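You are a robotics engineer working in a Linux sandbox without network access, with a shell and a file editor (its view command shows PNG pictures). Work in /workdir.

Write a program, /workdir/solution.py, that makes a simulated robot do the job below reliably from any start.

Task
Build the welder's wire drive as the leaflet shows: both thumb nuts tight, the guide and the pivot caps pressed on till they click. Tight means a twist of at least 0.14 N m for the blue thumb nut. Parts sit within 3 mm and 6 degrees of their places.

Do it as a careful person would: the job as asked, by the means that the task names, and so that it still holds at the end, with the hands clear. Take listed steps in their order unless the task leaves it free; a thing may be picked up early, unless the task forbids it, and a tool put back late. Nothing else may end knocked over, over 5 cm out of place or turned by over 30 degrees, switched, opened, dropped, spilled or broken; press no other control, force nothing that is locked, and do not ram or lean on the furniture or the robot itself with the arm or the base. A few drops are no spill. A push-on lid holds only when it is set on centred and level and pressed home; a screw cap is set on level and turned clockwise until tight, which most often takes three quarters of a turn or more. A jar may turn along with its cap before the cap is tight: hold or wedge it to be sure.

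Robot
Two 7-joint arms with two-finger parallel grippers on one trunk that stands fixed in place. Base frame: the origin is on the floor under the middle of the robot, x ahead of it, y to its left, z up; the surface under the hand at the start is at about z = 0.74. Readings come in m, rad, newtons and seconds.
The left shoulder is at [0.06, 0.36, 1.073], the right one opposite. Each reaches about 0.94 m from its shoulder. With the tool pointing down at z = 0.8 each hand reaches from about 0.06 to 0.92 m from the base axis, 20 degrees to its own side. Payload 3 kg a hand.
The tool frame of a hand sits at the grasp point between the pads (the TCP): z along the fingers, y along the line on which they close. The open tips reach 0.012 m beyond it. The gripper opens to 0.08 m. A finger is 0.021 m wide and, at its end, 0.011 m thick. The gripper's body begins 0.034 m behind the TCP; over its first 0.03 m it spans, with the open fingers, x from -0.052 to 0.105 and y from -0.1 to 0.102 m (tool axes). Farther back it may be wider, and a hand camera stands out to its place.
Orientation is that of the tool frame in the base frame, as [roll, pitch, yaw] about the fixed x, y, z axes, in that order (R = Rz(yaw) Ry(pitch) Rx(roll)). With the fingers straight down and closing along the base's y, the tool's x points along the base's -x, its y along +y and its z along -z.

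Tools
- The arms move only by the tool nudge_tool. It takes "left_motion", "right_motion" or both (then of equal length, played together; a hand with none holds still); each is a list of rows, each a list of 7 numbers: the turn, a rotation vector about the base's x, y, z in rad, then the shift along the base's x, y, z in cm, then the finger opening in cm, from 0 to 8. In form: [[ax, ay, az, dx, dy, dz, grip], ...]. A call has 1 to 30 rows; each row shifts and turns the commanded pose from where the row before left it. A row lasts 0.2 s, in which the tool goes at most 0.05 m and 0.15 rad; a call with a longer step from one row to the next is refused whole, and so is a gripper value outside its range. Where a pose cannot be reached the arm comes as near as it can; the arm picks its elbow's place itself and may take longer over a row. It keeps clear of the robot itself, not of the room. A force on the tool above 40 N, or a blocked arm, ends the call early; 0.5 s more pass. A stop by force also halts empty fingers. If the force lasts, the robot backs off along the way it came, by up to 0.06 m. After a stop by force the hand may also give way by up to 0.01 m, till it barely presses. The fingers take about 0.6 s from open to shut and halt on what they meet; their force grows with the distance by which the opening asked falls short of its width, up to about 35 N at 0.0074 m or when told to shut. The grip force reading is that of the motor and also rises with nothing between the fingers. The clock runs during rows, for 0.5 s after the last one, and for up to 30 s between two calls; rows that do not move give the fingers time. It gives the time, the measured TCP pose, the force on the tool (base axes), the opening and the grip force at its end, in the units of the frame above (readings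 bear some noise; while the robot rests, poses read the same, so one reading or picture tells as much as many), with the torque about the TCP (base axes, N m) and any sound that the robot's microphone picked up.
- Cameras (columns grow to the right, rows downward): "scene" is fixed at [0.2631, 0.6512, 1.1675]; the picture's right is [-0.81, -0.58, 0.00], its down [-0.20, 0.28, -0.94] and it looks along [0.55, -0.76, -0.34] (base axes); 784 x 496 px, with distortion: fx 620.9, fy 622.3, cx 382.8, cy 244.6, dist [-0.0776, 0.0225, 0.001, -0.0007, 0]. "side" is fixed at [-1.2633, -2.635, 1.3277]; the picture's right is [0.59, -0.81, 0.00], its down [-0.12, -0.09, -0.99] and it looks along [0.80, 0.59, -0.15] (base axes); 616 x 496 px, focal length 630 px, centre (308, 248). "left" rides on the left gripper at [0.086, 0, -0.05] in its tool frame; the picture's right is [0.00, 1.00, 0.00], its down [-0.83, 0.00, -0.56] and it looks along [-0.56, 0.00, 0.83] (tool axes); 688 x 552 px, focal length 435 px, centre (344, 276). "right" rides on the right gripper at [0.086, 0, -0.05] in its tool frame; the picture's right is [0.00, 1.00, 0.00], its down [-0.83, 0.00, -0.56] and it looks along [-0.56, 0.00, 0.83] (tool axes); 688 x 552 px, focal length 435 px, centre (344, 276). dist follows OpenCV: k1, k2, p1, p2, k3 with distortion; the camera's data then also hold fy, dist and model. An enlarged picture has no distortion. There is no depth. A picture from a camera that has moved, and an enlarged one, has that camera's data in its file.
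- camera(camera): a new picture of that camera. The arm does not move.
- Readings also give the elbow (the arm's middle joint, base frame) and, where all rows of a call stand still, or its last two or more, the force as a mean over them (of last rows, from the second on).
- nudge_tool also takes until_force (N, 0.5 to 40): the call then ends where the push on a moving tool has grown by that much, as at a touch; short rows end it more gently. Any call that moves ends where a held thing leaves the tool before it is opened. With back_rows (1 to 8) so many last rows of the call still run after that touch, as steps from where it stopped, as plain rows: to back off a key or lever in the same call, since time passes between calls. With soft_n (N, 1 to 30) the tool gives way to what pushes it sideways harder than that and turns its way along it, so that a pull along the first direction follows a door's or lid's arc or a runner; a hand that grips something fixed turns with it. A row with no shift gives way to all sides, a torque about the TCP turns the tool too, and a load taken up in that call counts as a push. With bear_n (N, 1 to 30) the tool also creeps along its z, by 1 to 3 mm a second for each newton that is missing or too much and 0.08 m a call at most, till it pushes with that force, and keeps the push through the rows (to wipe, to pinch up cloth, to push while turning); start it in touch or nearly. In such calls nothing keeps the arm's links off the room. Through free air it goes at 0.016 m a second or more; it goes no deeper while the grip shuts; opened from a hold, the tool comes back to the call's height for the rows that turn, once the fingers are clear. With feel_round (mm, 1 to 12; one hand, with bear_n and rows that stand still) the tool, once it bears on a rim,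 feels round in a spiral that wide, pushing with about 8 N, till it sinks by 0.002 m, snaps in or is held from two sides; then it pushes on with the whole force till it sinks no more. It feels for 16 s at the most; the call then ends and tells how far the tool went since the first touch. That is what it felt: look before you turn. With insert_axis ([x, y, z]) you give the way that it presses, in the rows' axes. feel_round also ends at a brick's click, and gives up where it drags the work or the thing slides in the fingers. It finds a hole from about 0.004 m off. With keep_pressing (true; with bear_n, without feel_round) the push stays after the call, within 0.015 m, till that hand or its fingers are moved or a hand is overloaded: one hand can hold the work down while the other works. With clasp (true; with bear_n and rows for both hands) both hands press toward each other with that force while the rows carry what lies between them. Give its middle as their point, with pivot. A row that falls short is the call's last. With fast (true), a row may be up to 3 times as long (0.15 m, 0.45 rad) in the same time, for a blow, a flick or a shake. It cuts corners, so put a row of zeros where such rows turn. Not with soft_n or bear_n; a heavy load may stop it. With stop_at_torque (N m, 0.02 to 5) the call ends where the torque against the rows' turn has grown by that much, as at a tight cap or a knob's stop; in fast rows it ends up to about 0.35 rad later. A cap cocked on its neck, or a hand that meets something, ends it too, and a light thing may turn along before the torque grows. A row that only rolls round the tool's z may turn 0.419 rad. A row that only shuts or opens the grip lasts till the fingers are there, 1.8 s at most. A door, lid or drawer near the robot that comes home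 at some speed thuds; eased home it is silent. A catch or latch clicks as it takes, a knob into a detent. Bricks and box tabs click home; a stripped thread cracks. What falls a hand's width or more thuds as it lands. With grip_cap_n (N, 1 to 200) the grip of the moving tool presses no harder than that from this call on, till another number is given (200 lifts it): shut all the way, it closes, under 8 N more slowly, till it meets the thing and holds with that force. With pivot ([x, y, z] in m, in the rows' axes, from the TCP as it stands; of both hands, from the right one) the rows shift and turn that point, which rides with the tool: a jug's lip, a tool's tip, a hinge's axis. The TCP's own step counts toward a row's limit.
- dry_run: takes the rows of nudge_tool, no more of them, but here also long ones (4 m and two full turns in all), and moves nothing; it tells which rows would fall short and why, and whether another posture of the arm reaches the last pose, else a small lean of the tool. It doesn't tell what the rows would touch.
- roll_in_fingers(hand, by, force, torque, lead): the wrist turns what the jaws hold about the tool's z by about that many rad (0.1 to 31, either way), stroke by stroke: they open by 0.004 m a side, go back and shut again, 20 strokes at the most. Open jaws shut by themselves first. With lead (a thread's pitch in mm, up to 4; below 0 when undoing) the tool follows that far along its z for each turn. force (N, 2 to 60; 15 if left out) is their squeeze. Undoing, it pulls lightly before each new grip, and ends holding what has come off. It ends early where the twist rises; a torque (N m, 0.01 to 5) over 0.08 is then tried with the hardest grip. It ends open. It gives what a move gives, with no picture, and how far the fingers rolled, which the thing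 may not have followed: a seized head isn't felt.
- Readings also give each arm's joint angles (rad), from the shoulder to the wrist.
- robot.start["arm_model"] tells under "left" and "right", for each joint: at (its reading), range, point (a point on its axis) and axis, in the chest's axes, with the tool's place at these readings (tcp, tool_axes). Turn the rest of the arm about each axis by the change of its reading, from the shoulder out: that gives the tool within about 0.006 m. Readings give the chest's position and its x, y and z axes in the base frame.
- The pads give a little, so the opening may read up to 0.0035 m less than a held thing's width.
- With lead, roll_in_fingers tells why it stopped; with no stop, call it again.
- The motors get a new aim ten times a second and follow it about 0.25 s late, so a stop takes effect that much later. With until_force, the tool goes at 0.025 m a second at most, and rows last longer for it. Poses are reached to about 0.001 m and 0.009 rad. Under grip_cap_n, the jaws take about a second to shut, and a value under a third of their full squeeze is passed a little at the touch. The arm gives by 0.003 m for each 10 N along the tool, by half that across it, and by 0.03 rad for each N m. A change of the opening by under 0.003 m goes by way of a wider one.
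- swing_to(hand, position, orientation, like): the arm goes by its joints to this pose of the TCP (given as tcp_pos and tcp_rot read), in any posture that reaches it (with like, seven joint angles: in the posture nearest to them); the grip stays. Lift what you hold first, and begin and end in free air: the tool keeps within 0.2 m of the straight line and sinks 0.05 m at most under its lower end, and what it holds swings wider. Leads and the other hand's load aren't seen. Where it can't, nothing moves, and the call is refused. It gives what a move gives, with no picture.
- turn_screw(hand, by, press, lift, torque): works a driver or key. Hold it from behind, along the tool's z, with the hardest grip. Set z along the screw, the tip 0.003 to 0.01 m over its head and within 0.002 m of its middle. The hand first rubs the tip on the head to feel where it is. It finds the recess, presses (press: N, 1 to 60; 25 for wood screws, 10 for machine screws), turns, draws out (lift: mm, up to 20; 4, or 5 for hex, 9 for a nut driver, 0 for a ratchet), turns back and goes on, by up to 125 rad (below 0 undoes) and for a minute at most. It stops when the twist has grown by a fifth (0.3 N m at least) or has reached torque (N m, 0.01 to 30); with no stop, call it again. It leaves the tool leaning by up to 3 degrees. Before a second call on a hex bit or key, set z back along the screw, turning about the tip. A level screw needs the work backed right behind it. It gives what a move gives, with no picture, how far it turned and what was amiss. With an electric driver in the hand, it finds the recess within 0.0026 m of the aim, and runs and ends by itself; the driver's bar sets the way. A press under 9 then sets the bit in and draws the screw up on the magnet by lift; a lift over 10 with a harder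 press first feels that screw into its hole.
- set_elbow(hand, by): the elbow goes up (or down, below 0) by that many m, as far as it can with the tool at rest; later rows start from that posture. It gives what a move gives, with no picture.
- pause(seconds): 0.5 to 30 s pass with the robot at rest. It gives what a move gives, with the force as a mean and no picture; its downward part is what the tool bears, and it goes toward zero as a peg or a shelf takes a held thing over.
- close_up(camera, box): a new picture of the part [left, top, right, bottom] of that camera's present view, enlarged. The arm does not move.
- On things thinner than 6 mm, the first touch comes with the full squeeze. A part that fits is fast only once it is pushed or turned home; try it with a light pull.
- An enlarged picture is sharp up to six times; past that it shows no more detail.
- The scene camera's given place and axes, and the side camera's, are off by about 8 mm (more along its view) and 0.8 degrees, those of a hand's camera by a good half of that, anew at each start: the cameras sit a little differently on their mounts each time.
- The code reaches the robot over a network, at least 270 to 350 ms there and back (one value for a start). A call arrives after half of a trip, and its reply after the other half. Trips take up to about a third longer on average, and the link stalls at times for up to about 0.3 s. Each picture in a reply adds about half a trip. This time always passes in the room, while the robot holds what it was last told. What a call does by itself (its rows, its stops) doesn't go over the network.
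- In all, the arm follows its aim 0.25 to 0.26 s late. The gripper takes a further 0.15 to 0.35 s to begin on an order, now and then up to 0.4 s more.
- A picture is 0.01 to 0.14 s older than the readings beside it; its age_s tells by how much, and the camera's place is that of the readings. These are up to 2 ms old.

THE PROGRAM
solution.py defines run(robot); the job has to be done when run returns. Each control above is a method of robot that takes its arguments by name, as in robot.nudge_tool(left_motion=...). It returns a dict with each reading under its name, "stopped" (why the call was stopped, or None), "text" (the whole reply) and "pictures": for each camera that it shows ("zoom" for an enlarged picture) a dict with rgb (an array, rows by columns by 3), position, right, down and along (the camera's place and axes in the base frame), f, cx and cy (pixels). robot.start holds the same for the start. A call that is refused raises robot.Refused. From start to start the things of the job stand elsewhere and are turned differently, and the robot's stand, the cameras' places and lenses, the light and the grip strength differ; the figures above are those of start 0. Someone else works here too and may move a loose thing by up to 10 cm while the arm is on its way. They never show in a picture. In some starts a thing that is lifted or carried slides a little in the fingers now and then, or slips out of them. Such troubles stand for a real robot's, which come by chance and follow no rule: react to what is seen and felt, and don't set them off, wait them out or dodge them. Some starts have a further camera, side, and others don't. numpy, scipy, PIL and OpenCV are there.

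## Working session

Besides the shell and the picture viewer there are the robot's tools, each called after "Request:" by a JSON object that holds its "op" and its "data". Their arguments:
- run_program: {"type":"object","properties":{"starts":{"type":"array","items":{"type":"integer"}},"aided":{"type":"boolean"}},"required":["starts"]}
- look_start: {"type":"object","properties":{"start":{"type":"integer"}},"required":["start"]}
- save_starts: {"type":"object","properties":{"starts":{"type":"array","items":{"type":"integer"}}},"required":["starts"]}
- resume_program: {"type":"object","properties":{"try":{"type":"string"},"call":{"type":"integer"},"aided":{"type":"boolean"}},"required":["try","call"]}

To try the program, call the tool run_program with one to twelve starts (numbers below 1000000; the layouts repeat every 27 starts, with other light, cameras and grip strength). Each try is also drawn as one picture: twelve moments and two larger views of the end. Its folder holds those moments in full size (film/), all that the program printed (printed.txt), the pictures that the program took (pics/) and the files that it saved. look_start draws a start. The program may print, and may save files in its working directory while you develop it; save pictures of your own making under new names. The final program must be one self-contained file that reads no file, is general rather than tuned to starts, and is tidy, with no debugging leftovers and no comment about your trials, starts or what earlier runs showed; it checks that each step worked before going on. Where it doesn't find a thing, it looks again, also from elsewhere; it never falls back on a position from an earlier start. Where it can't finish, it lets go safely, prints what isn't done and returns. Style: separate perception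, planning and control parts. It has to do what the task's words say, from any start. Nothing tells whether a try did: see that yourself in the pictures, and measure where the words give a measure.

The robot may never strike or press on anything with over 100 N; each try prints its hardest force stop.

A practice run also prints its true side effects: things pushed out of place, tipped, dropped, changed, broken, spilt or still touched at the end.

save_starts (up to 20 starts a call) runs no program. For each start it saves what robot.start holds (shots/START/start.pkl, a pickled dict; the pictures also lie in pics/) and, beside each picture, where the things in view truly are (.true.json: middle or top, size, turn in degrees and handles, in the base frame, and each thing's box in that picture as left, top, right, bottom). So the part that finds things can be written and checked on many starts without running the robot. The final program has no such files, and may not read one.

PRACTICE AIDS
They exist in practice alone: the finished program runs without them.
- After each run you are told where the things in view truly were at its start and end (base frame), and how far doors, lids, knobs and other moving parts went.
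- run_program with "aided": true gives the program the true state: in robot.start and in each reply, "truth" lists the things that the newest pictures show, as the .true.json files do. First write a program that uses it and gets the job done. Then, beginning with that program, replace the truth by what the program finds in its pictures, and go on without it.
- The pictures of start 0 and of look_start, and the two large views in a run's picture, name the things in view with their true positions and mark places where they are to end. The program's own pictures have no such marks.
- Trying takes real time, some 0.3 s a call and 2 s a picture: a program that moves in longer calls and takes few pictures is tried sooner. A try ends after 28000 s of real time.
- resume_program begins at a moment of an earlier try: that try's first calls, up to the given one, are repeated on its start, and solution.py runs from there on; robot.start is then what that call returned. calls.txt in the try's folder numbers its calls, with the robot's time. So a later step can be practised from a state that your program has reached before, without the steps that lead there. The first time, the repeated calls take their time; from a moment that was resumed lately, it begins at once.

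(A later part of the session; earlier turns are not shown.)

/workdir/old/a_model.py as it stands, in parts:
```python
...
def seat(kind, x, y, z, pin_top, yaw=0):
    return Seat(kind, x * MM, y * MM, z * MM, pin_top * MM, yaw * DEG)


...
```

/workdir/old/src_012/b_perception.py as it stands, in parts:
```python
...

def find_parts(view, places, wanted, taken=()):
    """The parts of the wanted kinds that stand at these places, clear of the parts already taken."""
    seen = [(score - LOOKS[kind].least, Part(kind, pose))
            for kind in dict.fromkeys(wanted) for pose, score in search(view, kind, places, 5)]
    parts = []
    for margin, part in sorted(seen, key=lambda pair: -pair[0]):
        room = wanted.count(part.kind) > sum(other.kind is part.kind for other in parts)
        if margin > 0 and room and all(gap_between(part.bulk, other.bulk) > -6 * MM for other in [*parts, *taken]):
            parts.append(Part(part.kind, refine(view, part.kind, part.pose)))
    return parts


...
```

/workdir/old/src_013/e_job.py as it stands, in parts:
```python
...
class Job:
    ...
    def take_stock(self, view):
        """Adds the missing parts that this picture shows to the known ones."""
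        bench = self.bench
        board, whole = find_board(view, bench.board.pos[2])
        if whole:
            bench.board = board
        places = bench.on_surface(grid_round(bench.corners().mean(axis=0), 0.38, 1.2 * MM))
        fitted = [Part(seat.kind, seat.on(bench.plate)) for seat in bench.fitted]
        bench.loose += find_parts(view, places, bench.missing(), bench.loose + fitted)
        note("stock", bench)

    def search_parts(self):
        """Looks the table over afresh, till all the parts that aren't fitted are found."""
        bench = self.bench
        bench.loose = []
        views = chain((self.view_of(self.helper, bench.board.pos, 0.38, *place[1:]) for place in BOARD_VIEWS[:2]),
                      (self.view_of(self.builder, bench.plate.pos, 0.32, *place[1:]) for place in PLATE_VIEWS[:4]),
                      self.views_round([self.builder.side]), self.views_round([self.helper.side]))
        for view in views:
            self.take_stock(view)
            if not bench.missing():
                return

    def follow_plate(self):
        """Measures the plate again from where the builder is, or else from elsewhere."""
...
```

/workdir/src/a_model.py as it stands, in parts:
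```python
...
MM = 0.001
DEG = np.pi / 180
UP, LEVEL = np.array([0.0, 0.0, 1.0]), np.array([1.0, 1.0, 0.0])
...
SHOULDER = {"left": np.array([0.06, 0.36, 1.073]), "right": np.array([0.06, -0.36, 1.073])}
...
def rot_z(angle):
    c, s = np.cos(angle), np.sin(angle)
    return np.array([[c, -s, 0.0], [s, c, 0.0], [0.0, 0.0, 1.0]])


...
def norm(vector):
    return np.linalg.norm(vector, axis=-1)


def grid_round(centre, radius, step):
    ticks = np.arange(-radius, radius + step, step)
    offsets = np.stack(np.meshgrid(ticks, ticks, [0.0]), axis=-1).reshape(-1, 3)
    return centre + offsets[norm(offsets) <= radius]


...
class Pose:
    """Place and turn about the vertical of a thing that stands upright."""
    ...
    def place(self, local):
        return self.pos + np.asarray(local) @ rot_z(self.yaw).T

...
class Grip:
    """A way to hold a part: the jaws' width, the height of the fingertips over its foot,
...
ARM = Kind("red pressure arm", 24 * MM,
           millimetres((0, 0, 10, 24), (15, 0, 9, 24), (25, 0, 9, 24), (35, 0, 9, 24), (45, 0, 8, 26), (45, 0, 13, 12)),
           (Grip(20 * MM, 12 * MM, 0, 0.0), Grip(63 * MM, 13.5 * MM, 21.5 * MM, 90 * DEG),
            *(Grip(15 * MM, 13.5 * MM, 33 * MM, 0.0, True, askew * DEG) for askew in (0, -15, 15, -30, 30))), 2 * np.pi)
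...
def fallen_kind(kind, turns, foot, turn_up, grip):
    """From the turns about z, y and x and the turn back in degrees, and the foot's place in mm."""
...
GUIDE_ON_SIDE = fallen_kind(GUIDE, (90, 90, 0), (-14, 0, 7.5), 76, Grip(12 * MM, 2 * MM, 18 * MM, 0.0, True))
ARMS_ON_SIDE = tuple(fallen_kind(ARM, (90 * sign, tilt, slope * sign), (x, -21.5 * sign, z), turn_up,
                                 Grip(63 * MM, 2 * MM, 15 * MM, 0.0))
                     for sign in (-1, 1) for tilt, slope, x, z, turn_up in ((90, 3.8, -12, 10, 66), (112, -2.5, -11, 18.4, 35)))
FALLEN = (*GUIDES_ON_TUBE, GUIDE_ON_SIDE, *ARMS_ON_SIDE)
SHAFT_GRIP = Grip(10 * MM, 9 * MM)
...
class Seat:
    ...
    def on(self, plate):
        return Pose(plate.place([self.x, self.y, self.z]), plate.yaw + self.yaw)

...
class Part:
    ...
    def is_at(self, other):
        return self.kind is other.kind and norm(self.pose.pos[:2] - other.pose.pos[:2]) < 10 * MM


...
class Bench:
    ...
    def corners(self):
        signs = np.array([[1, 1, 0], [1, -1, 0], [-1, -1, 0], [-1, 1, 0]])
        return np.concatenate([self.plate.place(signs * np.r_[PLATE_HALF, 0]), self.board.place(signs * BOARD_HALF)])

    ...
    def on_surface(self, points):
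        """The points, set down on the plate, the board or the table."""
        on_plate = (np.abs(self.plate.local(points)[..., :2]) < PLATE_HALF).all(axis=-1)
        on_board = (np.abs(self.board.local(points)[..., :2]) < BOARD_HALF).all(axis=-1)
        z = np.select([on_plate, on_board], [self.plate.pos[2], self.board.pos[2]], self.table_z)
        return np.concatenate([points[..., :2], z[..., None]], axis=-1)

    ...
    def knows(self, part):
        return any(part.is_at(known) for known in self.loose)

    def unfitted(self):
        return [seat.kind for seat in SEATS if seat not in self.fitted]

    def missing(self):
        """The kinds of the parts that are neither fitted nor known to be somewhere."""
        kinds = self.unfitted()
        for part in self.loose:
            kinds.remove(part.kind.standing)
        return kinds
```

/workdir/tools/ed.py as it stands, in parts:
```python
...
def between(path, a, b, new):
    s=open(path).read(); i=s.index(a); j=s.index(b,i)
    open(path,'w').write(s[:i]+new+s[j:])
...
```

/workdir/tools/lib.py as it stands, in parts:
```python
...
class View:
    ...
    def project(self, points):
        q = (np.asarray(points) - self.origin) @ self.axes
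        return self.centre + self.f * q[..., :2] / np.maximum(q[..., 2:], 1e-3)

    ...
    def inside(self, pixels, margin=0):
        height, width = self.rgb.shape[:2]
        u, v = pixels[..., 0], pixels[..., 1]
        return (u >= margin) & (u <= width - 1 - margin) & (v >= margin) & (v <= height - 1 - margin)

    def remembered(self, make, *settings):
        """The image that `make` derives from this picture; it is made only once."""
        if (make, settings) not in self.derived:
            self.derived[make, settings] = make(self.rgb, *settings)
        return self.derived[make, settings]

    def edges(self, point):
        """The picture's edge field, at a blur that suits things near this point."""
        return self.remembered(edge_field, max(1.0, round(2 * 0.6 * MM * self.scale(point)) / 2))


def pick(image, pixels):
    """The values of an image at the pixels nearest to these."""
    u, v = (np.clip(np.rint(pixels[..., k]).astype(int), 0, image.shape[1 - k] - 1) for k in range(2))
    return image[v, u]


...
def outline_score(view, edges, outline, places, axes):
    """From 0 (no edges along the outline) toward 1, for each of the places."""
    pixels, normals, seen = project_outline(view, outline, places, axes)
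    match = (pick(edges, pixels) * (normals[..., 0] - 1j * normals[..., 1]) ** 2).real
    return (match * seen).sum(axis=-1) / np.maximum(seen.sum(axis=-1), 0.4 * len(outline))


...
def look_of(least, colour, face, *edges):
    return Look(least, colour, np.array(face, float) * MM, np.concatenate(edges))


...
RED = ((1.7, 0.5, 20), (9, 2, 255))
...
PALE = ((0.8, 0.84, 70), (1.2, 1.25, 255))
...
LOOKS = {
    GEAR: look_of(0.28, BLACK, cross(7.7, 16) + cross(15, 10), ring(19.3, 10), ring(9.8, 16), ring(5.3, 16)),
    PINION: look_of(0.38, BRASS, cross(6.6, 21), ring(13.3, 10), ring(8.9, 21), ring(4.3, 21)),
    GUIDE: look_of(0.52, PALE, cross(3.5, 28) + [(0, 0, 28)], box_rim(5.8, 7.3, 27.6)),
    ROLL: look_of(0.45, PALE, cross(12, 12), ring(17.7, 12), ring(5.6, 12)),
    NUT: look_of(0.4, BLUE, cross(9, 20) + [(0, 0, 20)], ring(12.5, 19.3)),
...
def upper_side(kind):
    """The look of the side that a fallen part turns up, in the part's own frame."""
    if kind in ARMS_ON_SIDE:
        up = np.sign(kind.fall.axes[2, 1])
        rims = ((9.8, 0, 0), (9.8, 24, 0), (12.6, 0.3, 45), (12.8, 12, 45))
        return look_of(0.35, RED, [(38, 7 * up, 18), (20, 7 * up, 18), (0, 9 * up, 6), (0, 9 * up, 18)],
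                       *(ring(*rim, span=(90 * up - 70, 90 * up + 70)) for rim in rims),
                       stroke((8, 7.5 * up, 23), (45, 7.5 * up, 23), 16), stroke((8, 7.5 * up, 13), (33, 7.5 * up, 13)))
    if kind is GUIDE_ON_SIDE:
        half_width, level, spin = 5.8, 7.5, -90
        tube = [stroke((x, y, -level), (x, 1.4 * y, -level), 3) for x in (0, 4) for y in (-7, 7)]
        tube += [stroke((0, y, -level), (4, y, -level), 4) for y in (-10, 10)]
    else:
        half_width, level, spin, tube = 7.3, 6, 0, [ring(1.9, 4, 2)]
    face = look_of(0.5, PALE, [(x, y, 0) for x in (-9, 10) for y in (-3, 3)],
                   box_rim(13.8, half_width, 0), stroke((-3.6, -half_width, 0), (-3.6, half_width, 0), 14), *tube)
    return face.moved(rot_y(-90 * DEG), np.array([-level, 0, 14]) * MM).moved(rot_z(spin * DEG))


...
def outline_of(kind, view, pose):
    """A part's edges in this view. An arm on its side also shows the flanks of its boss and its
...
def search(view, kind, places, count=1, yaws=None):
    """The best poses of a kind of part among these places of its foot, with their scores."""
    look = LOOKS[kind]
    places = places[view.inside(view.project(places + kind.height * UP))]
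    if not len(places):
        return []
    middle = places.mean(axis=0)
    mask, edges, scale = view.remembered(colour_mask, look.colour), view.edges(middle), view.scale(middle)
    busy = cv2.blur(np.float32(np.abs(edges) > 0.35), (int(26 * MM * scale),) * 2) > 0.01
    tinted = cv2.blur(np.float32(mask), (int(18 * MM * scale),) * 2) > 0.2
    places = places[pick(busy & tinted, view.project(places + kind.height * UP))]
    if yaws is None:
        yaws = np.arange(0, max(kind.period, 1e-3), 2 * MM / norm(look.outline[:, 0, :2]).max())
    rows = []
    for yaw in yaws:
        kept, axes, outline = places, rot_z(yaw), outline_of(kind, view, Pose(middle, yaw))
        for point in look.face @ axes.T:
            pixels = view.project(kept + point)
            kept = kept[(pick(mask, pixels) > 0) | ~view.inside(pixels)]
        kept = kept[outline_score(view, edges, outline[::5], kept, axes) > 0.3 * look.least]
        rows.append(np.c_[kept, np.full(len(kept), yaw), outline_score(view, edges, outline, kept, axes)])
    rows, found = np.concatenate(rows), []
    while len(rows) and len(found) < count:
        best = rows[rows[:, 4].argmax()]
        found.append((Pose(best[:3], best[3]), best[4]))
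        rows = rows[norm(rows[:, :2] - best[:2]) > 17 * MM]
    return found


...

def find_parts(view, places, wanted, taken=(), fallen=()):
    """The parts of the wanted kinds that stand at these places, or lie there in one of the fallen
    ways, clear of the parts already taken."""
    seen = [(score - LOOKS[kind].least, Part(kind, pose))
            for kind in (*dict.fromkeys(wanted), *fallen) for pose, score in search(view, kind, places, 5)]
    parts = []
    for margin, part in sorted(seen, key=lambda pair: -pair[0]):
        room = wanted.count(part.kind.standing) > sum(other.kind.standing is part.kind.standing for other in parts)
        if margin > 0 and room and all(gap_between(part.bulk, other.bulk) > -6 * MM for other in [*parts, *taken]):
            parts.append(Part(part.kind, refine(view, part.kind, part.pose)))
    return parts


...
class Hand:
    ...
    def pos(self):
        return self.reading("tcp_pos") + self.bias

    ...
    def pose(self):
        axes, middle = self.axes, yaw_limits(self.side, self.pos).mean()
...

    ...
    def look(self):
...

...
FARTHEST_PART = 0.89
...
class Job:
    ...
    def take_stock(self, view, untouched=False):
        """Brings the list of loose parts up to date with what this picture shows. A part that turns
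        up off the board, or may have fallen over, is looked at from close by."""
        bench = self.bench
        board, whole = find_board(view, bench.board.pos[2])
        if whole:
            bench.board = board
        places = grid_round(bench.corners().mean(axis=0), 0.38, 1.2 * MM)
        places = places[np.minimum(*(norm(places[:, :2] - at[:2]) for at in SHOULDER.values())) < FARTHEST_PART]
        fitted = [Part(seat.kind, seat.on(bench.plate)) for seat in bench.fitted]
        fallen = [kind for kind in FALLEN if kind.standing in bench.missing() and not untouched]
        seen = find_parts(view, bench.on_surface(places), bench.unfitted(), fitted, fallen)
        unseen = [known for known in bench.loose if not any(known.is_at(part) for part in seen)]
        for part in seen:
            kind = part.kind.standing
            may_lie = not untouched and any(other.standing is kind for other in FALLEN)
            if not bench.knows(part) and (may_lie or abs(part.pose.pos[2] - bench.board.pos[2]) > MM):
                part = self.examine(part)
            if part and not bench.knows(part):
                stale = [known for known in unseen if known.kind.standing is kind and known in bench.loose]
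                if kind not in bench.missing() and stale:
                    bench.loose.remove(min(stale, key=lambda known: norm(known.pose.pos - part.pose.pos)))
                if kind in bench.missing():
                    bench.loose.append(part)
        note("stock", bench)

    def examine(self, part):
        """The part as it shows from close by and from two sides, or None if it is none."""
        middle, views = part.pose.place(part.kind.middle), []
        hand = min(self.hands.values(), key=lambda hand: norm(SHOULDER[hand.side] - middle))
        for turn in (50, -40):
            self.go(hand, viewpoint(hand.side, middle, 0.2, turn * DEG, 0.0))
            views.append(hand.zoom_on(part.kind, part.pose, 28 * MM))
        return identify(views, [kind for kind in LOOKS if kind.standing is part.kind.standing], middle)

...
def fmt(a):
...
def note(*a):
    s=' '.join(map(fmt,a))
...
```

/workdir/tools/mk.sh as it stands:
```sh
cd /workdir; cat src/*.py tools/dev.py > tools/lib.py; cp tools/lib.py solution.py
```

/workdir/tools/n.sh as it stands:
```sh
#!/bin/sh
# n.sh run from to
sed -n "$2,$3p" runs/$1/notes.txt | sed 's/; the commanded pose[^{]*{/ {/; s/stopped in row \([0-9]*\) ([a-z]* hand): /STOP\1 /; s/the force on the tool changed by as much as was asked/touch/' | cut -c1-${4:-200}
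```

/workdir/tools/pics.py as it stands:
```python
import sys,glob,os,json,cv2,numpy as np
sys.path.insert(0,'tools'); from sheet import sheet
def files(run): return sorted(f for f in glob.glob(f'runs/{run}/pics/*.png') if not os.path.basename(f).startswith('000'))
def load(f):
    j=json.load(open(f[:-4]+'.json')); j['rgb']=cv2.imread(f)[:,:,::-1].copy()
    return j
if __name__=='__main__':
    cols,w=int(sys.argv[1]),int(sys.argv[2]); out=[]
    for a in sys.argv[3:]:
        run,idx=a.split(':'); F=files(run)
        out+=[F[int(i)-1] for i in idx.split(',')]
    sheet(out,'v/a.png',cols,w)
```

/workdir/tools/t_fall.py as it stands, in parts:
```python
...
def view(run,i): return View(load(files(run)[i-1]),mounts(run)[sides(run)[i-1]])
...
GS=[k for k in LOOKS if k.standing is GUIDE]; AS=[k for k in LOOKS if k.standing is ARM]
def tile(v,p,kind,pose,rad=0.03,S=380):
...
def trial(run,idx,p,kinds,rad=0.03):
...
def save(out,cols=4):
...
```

Request:
{"op": "run_program", "data": {"starts": [1,9,8]}}

```text
start 1: the program ran to its end; ended at 326 s after 103 calls; force stops 0; side effects: none; picture: runs/018_start1/film.png
truly, at the start (base frame, m): drive plate middle [0.646, 0.218, 0.787], turned 90.0 degrees; brass pinion middle [0.628, -0.066, 0.77], turned -90.0 degrees; black roll gear middle [0.619, 0.033, 0.768], turned 163.0 degrees; silver feed roll middle [0.628, -0.151, 0.766], turned -90.0 degrees; red pressure arm middle [0.809, 0.015, 0.773], turned -90.0 degrees; black roll gear middle [0.712, 0.024, 0.768], turned -90.0 degrees; silver feed roll middle [0.698, -0.151, 0.766], turned -90.0 degrees; red pressure arm middle [0.81, -0.095, 0.773], turned -90.0 degrees; blue thumb nut middle [0.702, -0.033, 0.77], turned 115.0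 degrees; yellow pivot cap middle [0.673, -0.097, 0.767], turned -15.0 degrees; blue thumb nut middle [0.761, -0.16, 0.77], turned -118.0 degrees; yellow pivot cap middle [0.752, -0.117, 0.767], turned 38.0 degrees; white wire guide middle [0.617, -0.021, 0.774], turned -78.0 degrees; drive parts board middle [0.718, -0.061, 0.75], turned -90.0 degrees
truly, at the end (base frame, m): drive plate middle [0.646, 0.218, 0.787], turned 90.0 degrees; brass pinion middle [0.628, -0.066, 0.77], turned -90.0 degrees; black roll gear middle [0.619, 0.033, 0.768], turned 163.0 degrees; silver feed roll middle [0.628, -0.151, 0.766], turned -90.0 degrees; red pressure arm middle [0.809, 0.015, 0.773], turned -90.0 degrees; black roll gear middle [0.712, 0.024, 0.768], turned -90.0 degrees; silver feed roll middle [0.698, -0.151, 0.766], turned -90.0 degrees; red pressure arm middle [0.759, -0.021, 0.772], turned 143.0 degrees; blue thumb nut middle [0.702, -0.033, 0.77], turned 115.0 degrees; yellow pivot cap middle [0.673, -0.097, 0.767], turned -15.0 degrees; blue thumb nut middle [0.761, -0.16, 0.77], turned -118.0 degrees; yellow pivot cap middle [0.752, -0.117, 0.767], turned 38.0 degrees; white wire guide middle [0.646, -0.019, 0.774], turned -173.0 degrees
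white wire guide ['guideF0 tip20', 'stands'] pic 31
red pressure arm ['NOPLAN armF3'] pic 37

start 9: the program ran to its end; ended at 599 s after 197 calls; force stops 0; side effects: none; picture: runs/018_start9/film.png
truly, at the start (base frame, m): drive plate middle [0.654, 0.286, 0.787], turned -78.0 degrees; brass pinion middle [0.608, 0.005, 0.77], turned -53.0 degrees; black roll gear middle [0.6, 0.092, 0.768], turned -102.0 degrees; silver feed roll middle [0.624, -0.095, 0.766], turned -87.0 degrees; red pressure arm middle [0.797, 0.081, 0.773], turned -87.0 degrees; black roll gear middle [0.699, 0.084, 0.768], turned -87.0 degrees; silver feed roll middle [0.684, -0.101, 0.766], turned 10.0 degrees; red pressure arm middle [0.799, -0.067, 0.773], turned 96.0 degrees; blue thumb nut middle [0.694, 0.024, 0.77], turned 10.0 degrees; yellow pivot cap middle [0.724, -0.036, 0.767], turned -170.0 degrees; blue thumb nut middle [0.782, 0.005, 0.77], turned -38.0 degrees; yellow pivot cap middle [0.757, -0.098, 0.767], turned -87.0 degrees; white wire guide middle [0.735, 0.035, 0.774], turned -63.0 degrees; drive parts board middle [0.709, -0.001, 0.75], turned -87.0 degrees
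truly, at the end (base frame, m): drive plate middle [0.654, 0.286, 0.787], turned -78.0 degrees; brass pinion middle [0.608, 0.005, 0.77], turned -53.0 degrees; black roll gear middle [0.6, 0.092, 0.768], turned -102.0 degrees; silver feed roll middle [0.624, -0.095, 0.766], turned -87.0 degrees; red pressure arm middle [0.772, 0.075, 0.773], turned -34.0 degrees; black roll gear middle [0.699, 0.084, 0.768], turned -87.0 degrees; silver feed roll middle [0.684, -0.101, 0.766], turned 10.0 degrees; red pressure arm middle [0.769, -0.047, 0.773], turned 35.0 degrees; blue thumb nut middle [0.694, 0.024, 0.77], turned 10.0 degrees; yellow pivot cap middle [0.724, -0.036, 0.767], turned -170.0 degrees; blue thumb nut middle [0.783, 0.004, 0.77], turned -38.0 degrees; yellow pivot cap middle [0.757, -0.098, 0.767], turned -87.0 degrees; white wire guide middle [0.64, -0.041, 0.774], turned -85.0 degrees
white wire guide ['guideF0 tip20', 'stands'] pic 31
red pressure arm ['armF5 tip20', 'stands'] pic 42
white wire guide ['guideF2 tip20', 'stands'] pic 53
red pressure arm ['armF3 tip20', 'stands'] pic 64

start 8: the program ran to its end; ended at 662 s after 209 calls; force stops 0; side effects: none; picture: runs/018_start8/film.png
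truly, at the start (base frame, m): drive plate middle [0.771, 0.165, 0.787], turned -139.0 degrees; brass pinion middle [0.632, -0.127, 0.77], turned -102.0 degrees; black roll gear middle [0.656, -0.04, 0.768], turned -102.0 degrees; silver feed roll middle [0.614, -0.21, 0.766], turned -102.0 degrees; red pressure arm middle [0.739, -0.029, 0.773], turned 167.0 degrees; black roll gear middle [0.717, -0.087, 0.768], turned 105.0 degrees; silver feed roll middle [0.682, -0.225, 0.766], turned -102.0 degrees; red pressure arm middle [0.828, -0.153, 0.773], turned -90.0 degrees; blue thumb nut middle [0.691, -0.139, 0.77], turned -102.0 degrees; yellow pivot cap middle [0.751, -0.201, 0.767], turned -102.0 degrees; blue thumb nut middle [0.796, -0.237, 0.77], turned -89.0 degrees; yellow pivot cap middle [0.74, -0.248, 0.767], turned -102.0 degrees; white wire guide middle [0.841, -0.078, 0.774], turned -132.0 degrees; drive parts board middle [0.721, -0.141, 0.75], turned -102.0 degrees
truly, at the end (base frame, m): drive plate middle [0.771, 0.165, 0.787], turned -139.0 degrees; brass pinion middle [0.632, -0.127, 0.77], turned -102.0 degrees; black roll gear middle [0.656, -0.04, 0.768], turned -102.0 degrees; silver feed roll middle [0.614, -0.21, 0.766], turned -102.0 degrees; red pressure arm middle [0.739, -0.029, 0.773], turned 171.0 degrees; black roll gear middle [0.717, -0.087, 0.768], turned 105.0 degrees; silver feed roll middle [0.682, -0.225, 0.766], turned -102.0 degrees; red pressure arm middle [0.796, -0.15, 0.773], turned -139.0 degrees; blue thumb nut middle [0.691, -0.139, 0.77], turned -102.0 degrees; yellow pivot cap middle [0.751, -0.201, 0.767], turned -102.0 degrees; blue thumb nut middle [0.796, -0.237, 0.77], turned -89.0 degrees; yellow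 pivot cap middle [0.74, -0.248, 0.767], turned -102.0 degrees; white wire guide middle [0.664, -0.097, 0.774], turned -107.0 degrees; drive parts board middle [0.721, -0.141, 0.75], turned -102.0 degrees
no topple white wire guide
topple setback the red pressure arm isn't where it was
red pressure arm ['stands'] pic 22
white wire guide ['stands'] pic 34
red pressure arm ['armF3 tip20', 'armF3 stage', 'armF3 tip10', 'guideF2 stage', 'guideF2 tip20', 'stands'] pic 73
```

```bash
cd /workdir && grep -n "^identify\|^PLAN\|^locate\|^pic\|SETB\|^tipped\|^stock\|heard" runs/018_start8/notes.txt | awk -F: '$1>60' | sed 's/^\([0-9]*:stock\) board [^]]*\] n=\([0-9]*\) \(missing \[[^]]*\]\).* \([a-zF0-9]*\[[^]]*\]\)$/\1 \2 \3 last \4/; s/^\([0-9]*:play . t[0-9.]*\).*\(heard[^.]*\).*/\1 \2/' | awk '/:pic/{printf "%s ", $2; next}{print}' | awk '!/identify/ || $(NF-5)+0>0.33 || $(NF-6)+0>0.33' | cut -c1-130 | sed -n 14,75p
```

```text
74:locate pinion 0.68 [8.  5.6 0. ]
75:locate gear 0.45 [7.2 4.8 0. ]
76:locate gear 0.49 [7.2 4.8 0. ]
77:locate roll 0.88 [ 6.4 -8.   0. ]
78:locate roll 0.82 [ 5.6 -8.   0. ]
79:locate nut 0.68 [ 5.6 -9.6  0. ]
80:locate nut 0.72 [ 4.8 -8.   0. ]
81:locate cap 0.82 [ 4.8 -8.8  0. ]
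82:locate arm 0.69 [  4.8 -12.8   0. ]
83:locate cap 0.84 [ 4.8 -8.   0. ]
84:locate arm 0.65 [ 4.  -9.6  0. ]
85:locate guide 0.77 [  4.  -11.2   0. ]
86:locate pinion 0.54 [  6.4 -10.4   0. ]
87:locate gear 0.42 [  5.6 -11.2   0. ]
88:locate gear 0.51 [  6.4 -12.    0. ]
89:locate roll 0.88 [15.2 -4.   0. ]
90:locate roll 0.90 [14.4 -4.8  0. ]
91:locate nut 0.74 [14.4 -4.8  0. ]
92:locate nut 0.72 [15.2 -4.8  0. ]
93:locate cap 0.81 [14.4 -4.8  0. ]
94:locate arm 0.79 [14.4 -4.8  0. ]
95:locate cap 0.79 [14.4 -4.8  0. ]
96:locate arm 0.78 [15.2 -4.8  0. ]
97:locate guide 0.63 [14.4 -3.2  0. ]
98:locate pinion 0.60 [14.4 -5.6  0. ]
99:locate gear 0.38 [14.4 -5.6  0. ]
100:locate gear 0.44 [14.4 -4.8  0. ]
102:locate roll 0.90 [-0.2 -0.2  0. ]
103:locate roll 0.87 [-0.2 -0.2  0. ]
104:locate nut 0.77 [-0.2 -0.2  0. ]
105:locate nut 0.77 [-0.2 -0.2  0. ]
106:locate cap 0.84 [-0.2 -0.2  0. ]
107:locate arm 0.81 [-0.2 -0.2  0. ]
108:locate cap 0.82 [-0.2 -0.2  0. ]
109:locate arm 0.78 [-0.2 -0.2  0. ]
110:locate guide 0.78 [-0.2 -0.2  0. ]
111:locate pinion 0.71 [-0.2 -0.2  0. ]
112:locate gear 0.56 [-0.2  0.6  0. ]
113:locate gear 0.52 [-0.2 -1.   0. ]
114:locate roll 0.88 [-0.2 -0.2  0. ]
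115:locate roll 0.75 [-0.2  0.6  0. ]
116:locate nut 0.70 [-0.2 -0.2  0. ]
117:locate nut 0.76 [-0.2 -0.2  0. ]
118:locate cap 0.80 [ 0.6 -0.2  0. ]
119:locate arm 0.82 [-0.2 -0.2  0. ]
120:locate cap 0.78 [ 0.6 -0.2  0. ]
121:locate arm 0.78 [-0.2 -0.2  0. ]
122:locate guide 0.76 [ 0.6 -0.2  0. ]
123:locate pinion 0.74 [-0.2 -0.2  0. ]
124:locate gear 0.56 [-0.2 -0.2  0. ]
125:locate gear 0.54 [ 0.6 -0.2  0. ]
126:locate roll 0.90 [-0.2 -0.2  0. ]
127:locate roll 0.87 [ 0.6 -0.2  0. ]
128:locate nut 0.71 [-0.2 -0.2  0. ]
129:locate nut 0.72 [-0.2 -0.2  0. ]
130:locate cap 0.84 [-0.2 -0.2  0. ]
131:locate arm 0.78 [-0.2 -1.   0. ]
132:locate cap 0.83 [-0.2 -0.2  0. ]
133:locate arm 0.77 [-0.2 -0.2  0. ]
134:locate guide 0.79 [-0.2 -0.2  0. ]
135:locate pinion 0.57 [ 0.6 -0.2  0. ]
136:locate gear 0.55 [-0.2 -0.2  0. ]
```

```bash
cd /workdir && cat > tools/f.sh <<'E'
#!/bin/sh
# f.sh run fromline: search/identify/plan events
grep -n "^identify\|^PLAN\|^locate\|^pic\|SETB\|^tipped\|^stock\|heard" runs/$1/notes.txt | awk -F: -v a=$2 -v b=${3:-99999} '$1>=a&&$1<=b' | sed 's/^\([0-9]*:stock\) board [^]]*\] n=\([0-9]*\) \(missing \[[^]]*\]\).* \([a-zF0-9]*\[[^]]*\]\)$/\1 \2 \3 last \4/; s/^\([0-9]*:play . t[0-9.]*\).*\(heard[^.]*\).*/\1 \2/' | awk '/:pic/{printf "p%s ", $2; next} /:identify/{if($3+$4<0.75)next; sub(/.*identify /,"")} /:locate/{printf "(%s %s) ", $2,$3; next} {print}' | tr -s ' ' | cut -c1-170
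E
sh tools/f.sh 018_start8 150
```

```text
152:stock 12 missing [] last guide[842. -79. 760.]
153:stock 12 missing [] last guide[842. -79. 760.]
p18 (arm 0.79) p19 p20 p21 p22 arm 0.80 0.79 [ 754.23 -100.82 760.46] 271.17
arm 0.79 0.80 [ 754.23 -100.02 760.46] 271.17
175:stock 12 missing [] last arm[ 754. -100. 760.]
p23 (guide 0.84) p24 (guide 0.80) p25 p26 p27 p28 206:stock 11 missing ['guide'] last arm[ 754. -100. 760.]
p29 p30 p31 215:stock 11 missing ['guide'] last arm[ 754. -100. 760.]
p32 p33 p34 guide 0.77 0.55 [689.58 61.13 740.46] 161.25
guideF0 0.46 0.32 [695.16 57.1 740.46] 252.07
guideF2 0.61 0.65 [694.38 60.33 740.46] 253.12
guideF2 0.63 0.62 [694.38 60.33 740.46] 253.12
231:stock 12 missing [] last guide[689. 61. 740.]
p35 (arm 0.79) p36 (arm 0.79) p37 p38 p39 p40 p41 p42 armF3 0.43 0.43 [625.34 69.58 740.46] 189.01
armF3 0.42 0.41 [626.14 72.78 740.46] 189.01
264:stock 12 missing [] last armF3[625. 70. 740.]
265:PLAN arm right cost 2.6 w63 askew 0 seat False lean 20 yaw 9->118 at [609. 67. 757.] to [ 799. -119. 796.] armF3 -46.0
p43 (armF3 0.37) p44 279:tipped [-0.5 -0.03 2.76] -46.41
p45 p46 p47 armF3 0.54 0.64 [ 804.9 -123.84 760.46] 302.42
armF3 0.61 0.54 [ 804.9 -123.84 760.46] 302.42
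p48 p49 guide 0.58 0.56 [689.3 59.77 740.46] 161.25
guideF0 0.44 0.33 [694.87 58.94 740.46] 244.87
guideF2 0.57 0.63 [694.1 58.97 740.46] 245.21
guideF2 0.51 0.62 [694.1 59.77 740.46] 253.12
304:stock 12 missing [] last guideF2[694. 60. 740.]
305:PLAN arm right cost 1.4 w63 askew 0 seat False lean 0 yaw 122->60 at [ 812. -137. 774.] to [629. 67. 740.] armF3 
p50 (armF3 0.47) p51 p52 323:PLAN arm right cost 3.4 w63 askew 0 seat False lean 10 yaw 60->135 at [621. 52. 756.] to [ 803. -156. 795.] armF3 -56.0
p53 (armF3 0.42) p54 336:tipped [ 0.74 0.02 -1.56] -55.98
p55 p56 p57 arm 0.80 0.81 [ 814.63 -135.55 760.46] 220.87
arm 0.81 0.80 [ 814.63 -135.55 760.46] 220.87
p58 p59 361:stock 12 missing [] last arm[ 815. -135. 760.]
362:PLAN arm right cost 1.6 w12 askew 0 seat False lean 0 yaw 70->30 at [688. 43. 754.] to [619. 45. 740.] guideF2 
p60 (guideF2 0.66) p61 p62 380:PLAN arm right cost 4.6 w12 askew 0 seat False lean 20 yaw 30->163 at [601. 35. 757.] to [663. -97. 796.] guideF2 -56.0
p63 (guideF2 0.67) p64 393:tipped [-0.4 0.24 1.2 ] -55.69
p65 p66 p67 408:stock 11 missing ['guide'] last arm[ 815. -135. 760.]
p68 p69 p70 417:stock 11 missing ['guide'] last arm[ 815. -135. 760.]
p71 p72 p73 guide 0.80 0.87 [663.88 -97.43 760.46] 80.63
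guide 0.79 0.86 [664.68 -97.43 760.46] 67.19
427:stock 12 missing [] last guide[664. -98. 760.]
```

```bash
cd /workdir && python3 tools/pics.py 4 400 018_start8:33,34,41,42,43,44,46,65 && sh tools/n.sh 018_start8 272 283 230
```

```text
play r t333.7 p[612.   65.7 758.1] y9 F[-0.3, -0.1, 0.3] M[-0.05, -0.03, 0.01] o61.6 g26.0  {} [ 0.45 -0.88  0.63]
pic 44 right
hold [ 16.17  -0.04 -17.29] 179.85
path [787, 795, 813, 813, 813, 813, 813, 813, 799, 790, 799, 809, 811, 812, 812, 812, 808, 803]
play r t339.8 p[ 799.6 -118.3  802.1] y118 F[0.3, -0.7, -1.3] M[-0.02, -0.05, 0.01] o61.6 g25.9  {} [ 0.4   0.27 -1.53]
play r t343.1 p[ 799.2 -119.1  815. ] y118 F[-0.8, 0.0, 0.4] M[-0.01, 0.0, 0.01] o61.6 g26.3  {} [ 0.   -0.53 -0.74]
play r t346.0 p[ 798.7 -118.6  798.5] y118 F[1.2, -0.1, 0.0] M[0.03, 0.05, 0.01] o61.6 g25.8 STOP10 touch {'until_force': 2.5} [-0.5  -0.03  7.76]
tipped [-0.5  -0.03  2.76] -46.41
play r t347.4 p[ 798.7 -118.6  798.5] y118 F[-0.5, -0.4, -0.4] M[0.03, 0.01, 0.0] o71.8 g0.1  {} [0. 0. 0.]
play r t352.1 p[ 799.2 -118.3  882.7] y118 F[-0.4, 0.4, 0.4] M[0.02, 0.01, 0.04] o71.8 g0.1  {} [0.5  0.3  0.29]
play r t357.1 p[ 736.9 -139.2  933.7] y18 F[0.0, -0.8, -0.8] M[-0.01, -0.01, 0.0] o71.8 g0.1  {} [ 0.26 -0.44  0.4 ]
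pic 45 right
```

View /workdir/v/a.png

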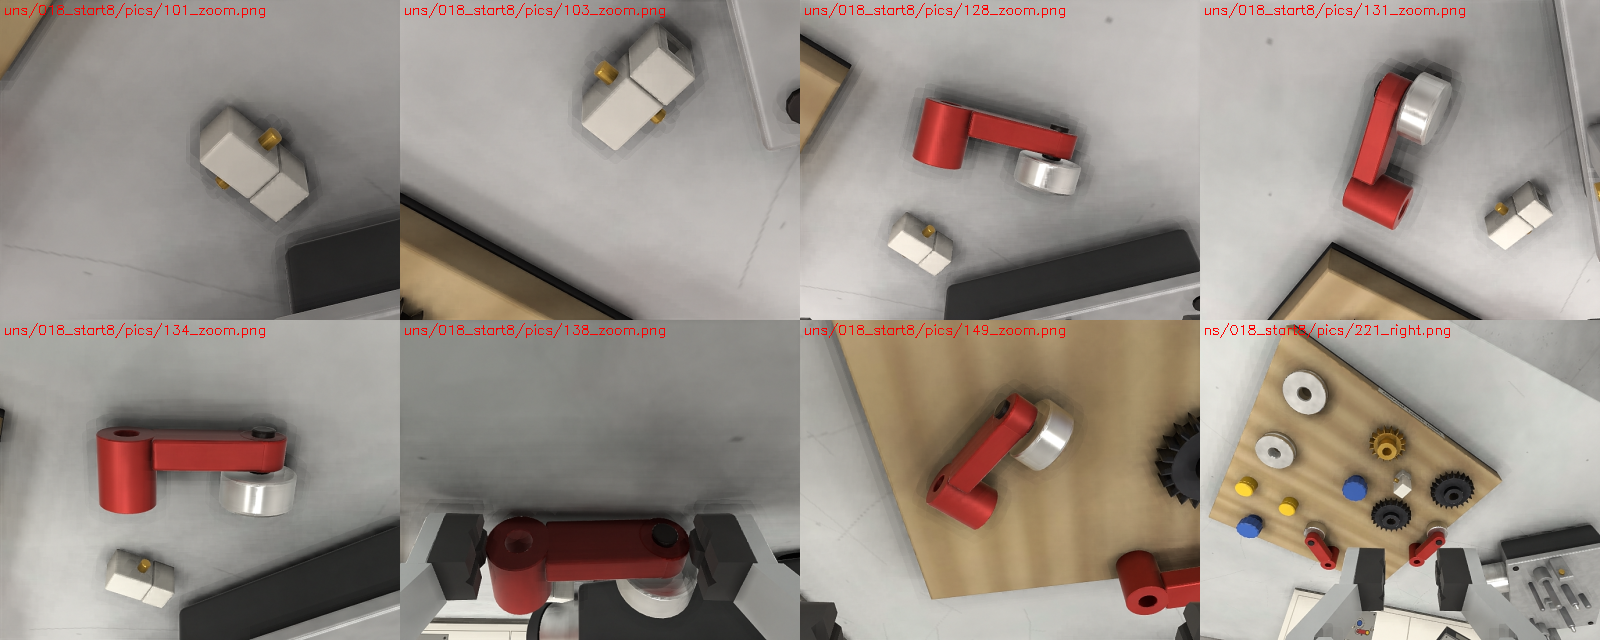

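```bash
cd /workdir && cat > tools/t_fall5.py <<'E'
from t_fall import *
out=trial('018_start8',[41,42,43],[0.625,0.07,0.7405],AS[1:3],0.045)
k=FALLEN[4]
for i in (41,42):
    v=view('018_start8',i); P=grid_round(np.array([0.625,0.07,0.7405]),0.015,0.8*MM); best=[]
    for yaw in np.arange(170,205,2)*DEG:
        s=outline_score(v,v.edges(P[0]),outline_of(k,v,Pose(P[0],yaw)),P,rot_z(yaw)); best.append((s.max(),yaw,P[s.argmax()]))
    s,yaw,p=max(best,key=lambda b:b[0]); print(s,yaw/DEG,p*1000,pick(v.remembered(colour_mask,RED),v.project(Pose(p,yaw).place(LOOKS[k].face))), pick(v.rgb,v.project(Pose(p,yaw).place(LOOKS[k].face))).tolist())
    out.append(tile(v,p+0.012*UP,k,Pose(p,yaw),0.045))
v=view('018_start8',65)
for k in GS: print(fmt(k),[(round(s,2),np.round(p.pos[:2]*1000)) for p,s in search(v,k,grid_round(np.array([0.72,-0.1,0.7605]),0.2,1.2*MM),3)])
save(out,5)
E
cd tools; python3 t_fall5.py | sed 's/np.float64//g'; sed -n 399,417p ../runs/018_start8/notes.txt | grep "^identify" | cut -c1-80
```

```text
41 [('armF3', (0.43), [625.1, 69.7], 189), ('armF4', (0.35), [629.8, 61.6], 186)]
42 [('armF3', (0.42), [626.5, 72.7], 189), ('armF4', (0.6), [629.8, 71.1], 187)]
43 [('armF3', (0.33), [626.9, 69.0], 189), ('armF4', (0.28), [625.8, 70.6], 174)]
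0.7136868181666987 186.0 [629.2  70.2 740.5] [1 1 1 1] [[168, 51, 46], [167, 49, 46], [182, 56, 52], [173, 54, 49]]
0.6480998702577971 186.0 [630.   71.  740.5] [1 1 1 1] [[201, 69, 64], [211, 72, 68], [221, 76, 70], [210, 74, 67]]
guide [((0.75), array([664., -97.])), ((0.54), array([ 770., -116.])), ((0.51), array([880., -25.]))]
guideF0 [((0.61), array([884.,  11.])), ((0.59), array([885.,  -7.])), ((0.57), array([ 894., -137.]))]
guideF1 [((0.68), array([884.,  -2.])), ((0.66), array([882.,  16.])), ((0.63), array([ 892., -149.]))]
guideF2 [((0.47), array([898., -12.])), ((0.45), array([ 905., -130.])), ((0.44), array([ 906., -154.]))]
identify guideF0 0.38 0.30 [933.42 128.54 740.46] 172.85
identify guideF1 0.40 0.21 [927.03 116.54 740.46] 343.45
identify guideF1 0.41 0.31 [935.03 126.94 740.46] 0.00
identify guideF2 0.32 0.01 [931.85 130.96 740.46] 166.11
identify guideF2 0.24 0.24 [926.25 105.36 740.46] 181.93
```

View /workdir/v/a.png

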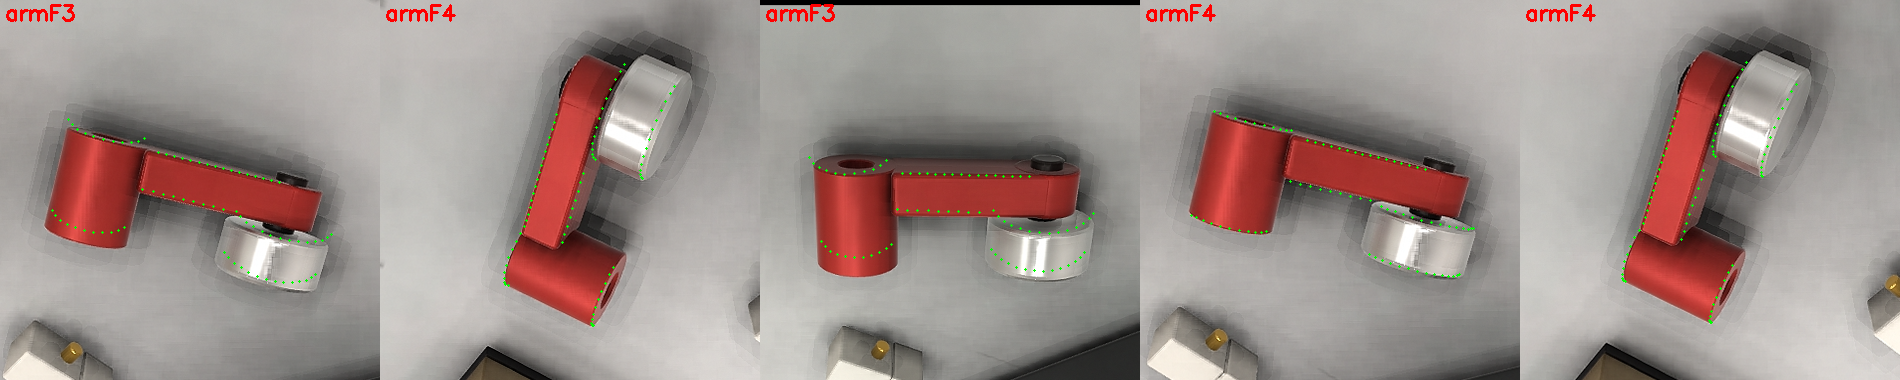

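```bash
cd /workdir && python3 - <<'E'
import sys; sys.path.insert(0,'tools'); from ed import *
between(A,'ARMS_ON_SIDE = ','FALLEN =','''ARMS_ON_SIDE = tuple(fallen_kind(ARM, (90 * sign, tilt, slope * sign), (x, -21.5 * sign, z), turn_up,
                                 Grip(63 * MM, 2 * MM, (x + 26.5) * MM, 0.0))
                     for sign in (-1, 1) for tilt, slope, x, z, turn_up in ((90, 3.8, -18, 10, 66), (112, -2.5, -19.5, 18.4, 35)))
''')
sub(B,'face = look_of(0.5, PALE,','face = look_of(0.43, PALE,')
sub(B,'''    look = LOOKS[kind]
    places = places[view.inside(view.project(places + kind.height * UP))]''','''    look = LOOKS[kind]
    top = np.median(look.face[:, 2]) * UP
    places = places[view.inside(view.project(places + top))]''')
sub(B,"places = places[pick(busy & tinted, view.project(places + kind.height * UP))]","places = places[pick(busy & tinted, view.project(places + top))]")
between(B,'def find_parts(','        if margin > 0 and room','''def find_parts(view, places, wanted, taken=()):
    """The parts of the wanted kinds that are at these places, clear of the parts already taken."""
    seen = [(score - LOOKS[kind].least, Part(kind, pose))
            for kind in dict.fromkeys(wanted) for pose, score in search(view, kind, places, 5)]
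    parts = []
    for margin, part in sorted(seen, key=lambda pair: -pair[0]):
        room = wanted.count(part.kind) > sum(other.kind is part.kind for other in parts)
''')
sub(B,'''    def remembered(self''','''    def clear_of_fingers(self, points):
        return self.project(points)[..., 1] < 0.68 * len(self.rgb)

    def remembered(self''')
between(J,'        places = grid_round(bench.corners().mean(axis=0), 0.38','    def examine(','''        places = bench.on_surface(grid_round(bench.corners().mean(axis=0), 0.38, 1.2 * MM))
        places = places[np.minimum(*(norm(places[:, :2] - at[:2]) for at in SHOULDER.values())) < FARTHEST_PART]
        fitted = [Part(seat.kind, seat.on(bench.plate)) for seat in bench.fitted]
        seen = find_parts(view, places, bench.unfitted(), fitted)
        unseen = [known for known in bench.loose if not any(known.is_at(part) for part in seen)]
        for part in seen:
            may_lie = not untouched and any(kind.standing is part.kind for kind in FALLEN)
            if not bench.knows(part) and (may_lie or abs(part.pose.pos[2] - bench.board.pos[2]) > MM):
                part = self.examine(part)
            if part:
                bench.enter(part, unseen)
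        fallen = [kind for kind in FALLEN if kind.standing in bench.missing() and not untouched]
        for part in find_parts(view, places[view.clear_of_fingers(places)], fallen, fitted + bench.loose):
            if part.kind.standing in bench.missing() and (part := self.examine(part)):
                bench.enter(part, [])
        note("stock", bench)

''')
sub(A,'''    def unfitted(self):''','''    def enter(self, part, unseen):
        """Lists a part. If none of its kind is missing, it takes the place of the nearest unseen one."""
        kind = part.kind.standing
        if self.knows(part):
            return
        stale = [known for known in unseen if known.kind.standing is kind and known in self.loose]
        if stale and kind not in self.missing():
            self.loose.remove(min(stale, key=lambda known: norm(known.pose.pos - part.pose.pos)))
        if kind in self.missing():
            self.loose.append(part)

    def unfitted(self):''')
E
sh tools/mk.sh; cd tools; python3 - <<'E' | sed 's/np.float64//g'
from t_fall import *
trial('018_start8',[41,42,43],[0.625,0.07,0.7405],AS[1:3],0.045)
import glob,json
seen=set()
for f in sorted(glob.glob('shots/*/pics/*.true.json'))[:400]:
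    d=json.load(open(f)); d=d if isinstance(d,list) else d.get('things',d)
    for t in d:
        if 'leaflet' in t['name'] and f.split('/')[1] not in seen:
            seen.add(f.split('/')[1]); 
            if len(seen)<7: print(f.split('/')[1],{k:t[k] for k in t if k!='box'})
E
```

```text
41 [('armF3', (0.43), [619.2, 68.7], 189), ('armF4', (0.69), [620.5, 69.8], 186)]
42 [('armF3', (0.42), [621.0, 70.0], 187), ('armF4', (0.62), [621.7, 70.4], 186)]
43 [('armF3', (0.37), [622.0, 68.3], 189), ('armF4', (0.6), [623.0, 69.2], 187)]
```

```bash
cd /workdir && python3 - <<'E'
import sys; sys.path.insert(0,'tools'); from ed import *
sub(J,'''        places = places[np.minimum(*(norm(places[:, :2] - at[:2]) for at in SHOULDER.values())) < FARTHEST_PART]
''','''        distance = np.minimum(*(norm(places[:, :2] - shoulder[:2]) for shoulder in SHOULDER.values()))
        places = places[(distance < FARTHEST_PART) & (places[:, 0] < bench.far_edge + 50 * MM)]
''')
E
sh tools/mk.sh && cat tools/topple.py >> solution.py && python3 -c "import solution" && rm -f notes.txt
```

```text
(no output)
```

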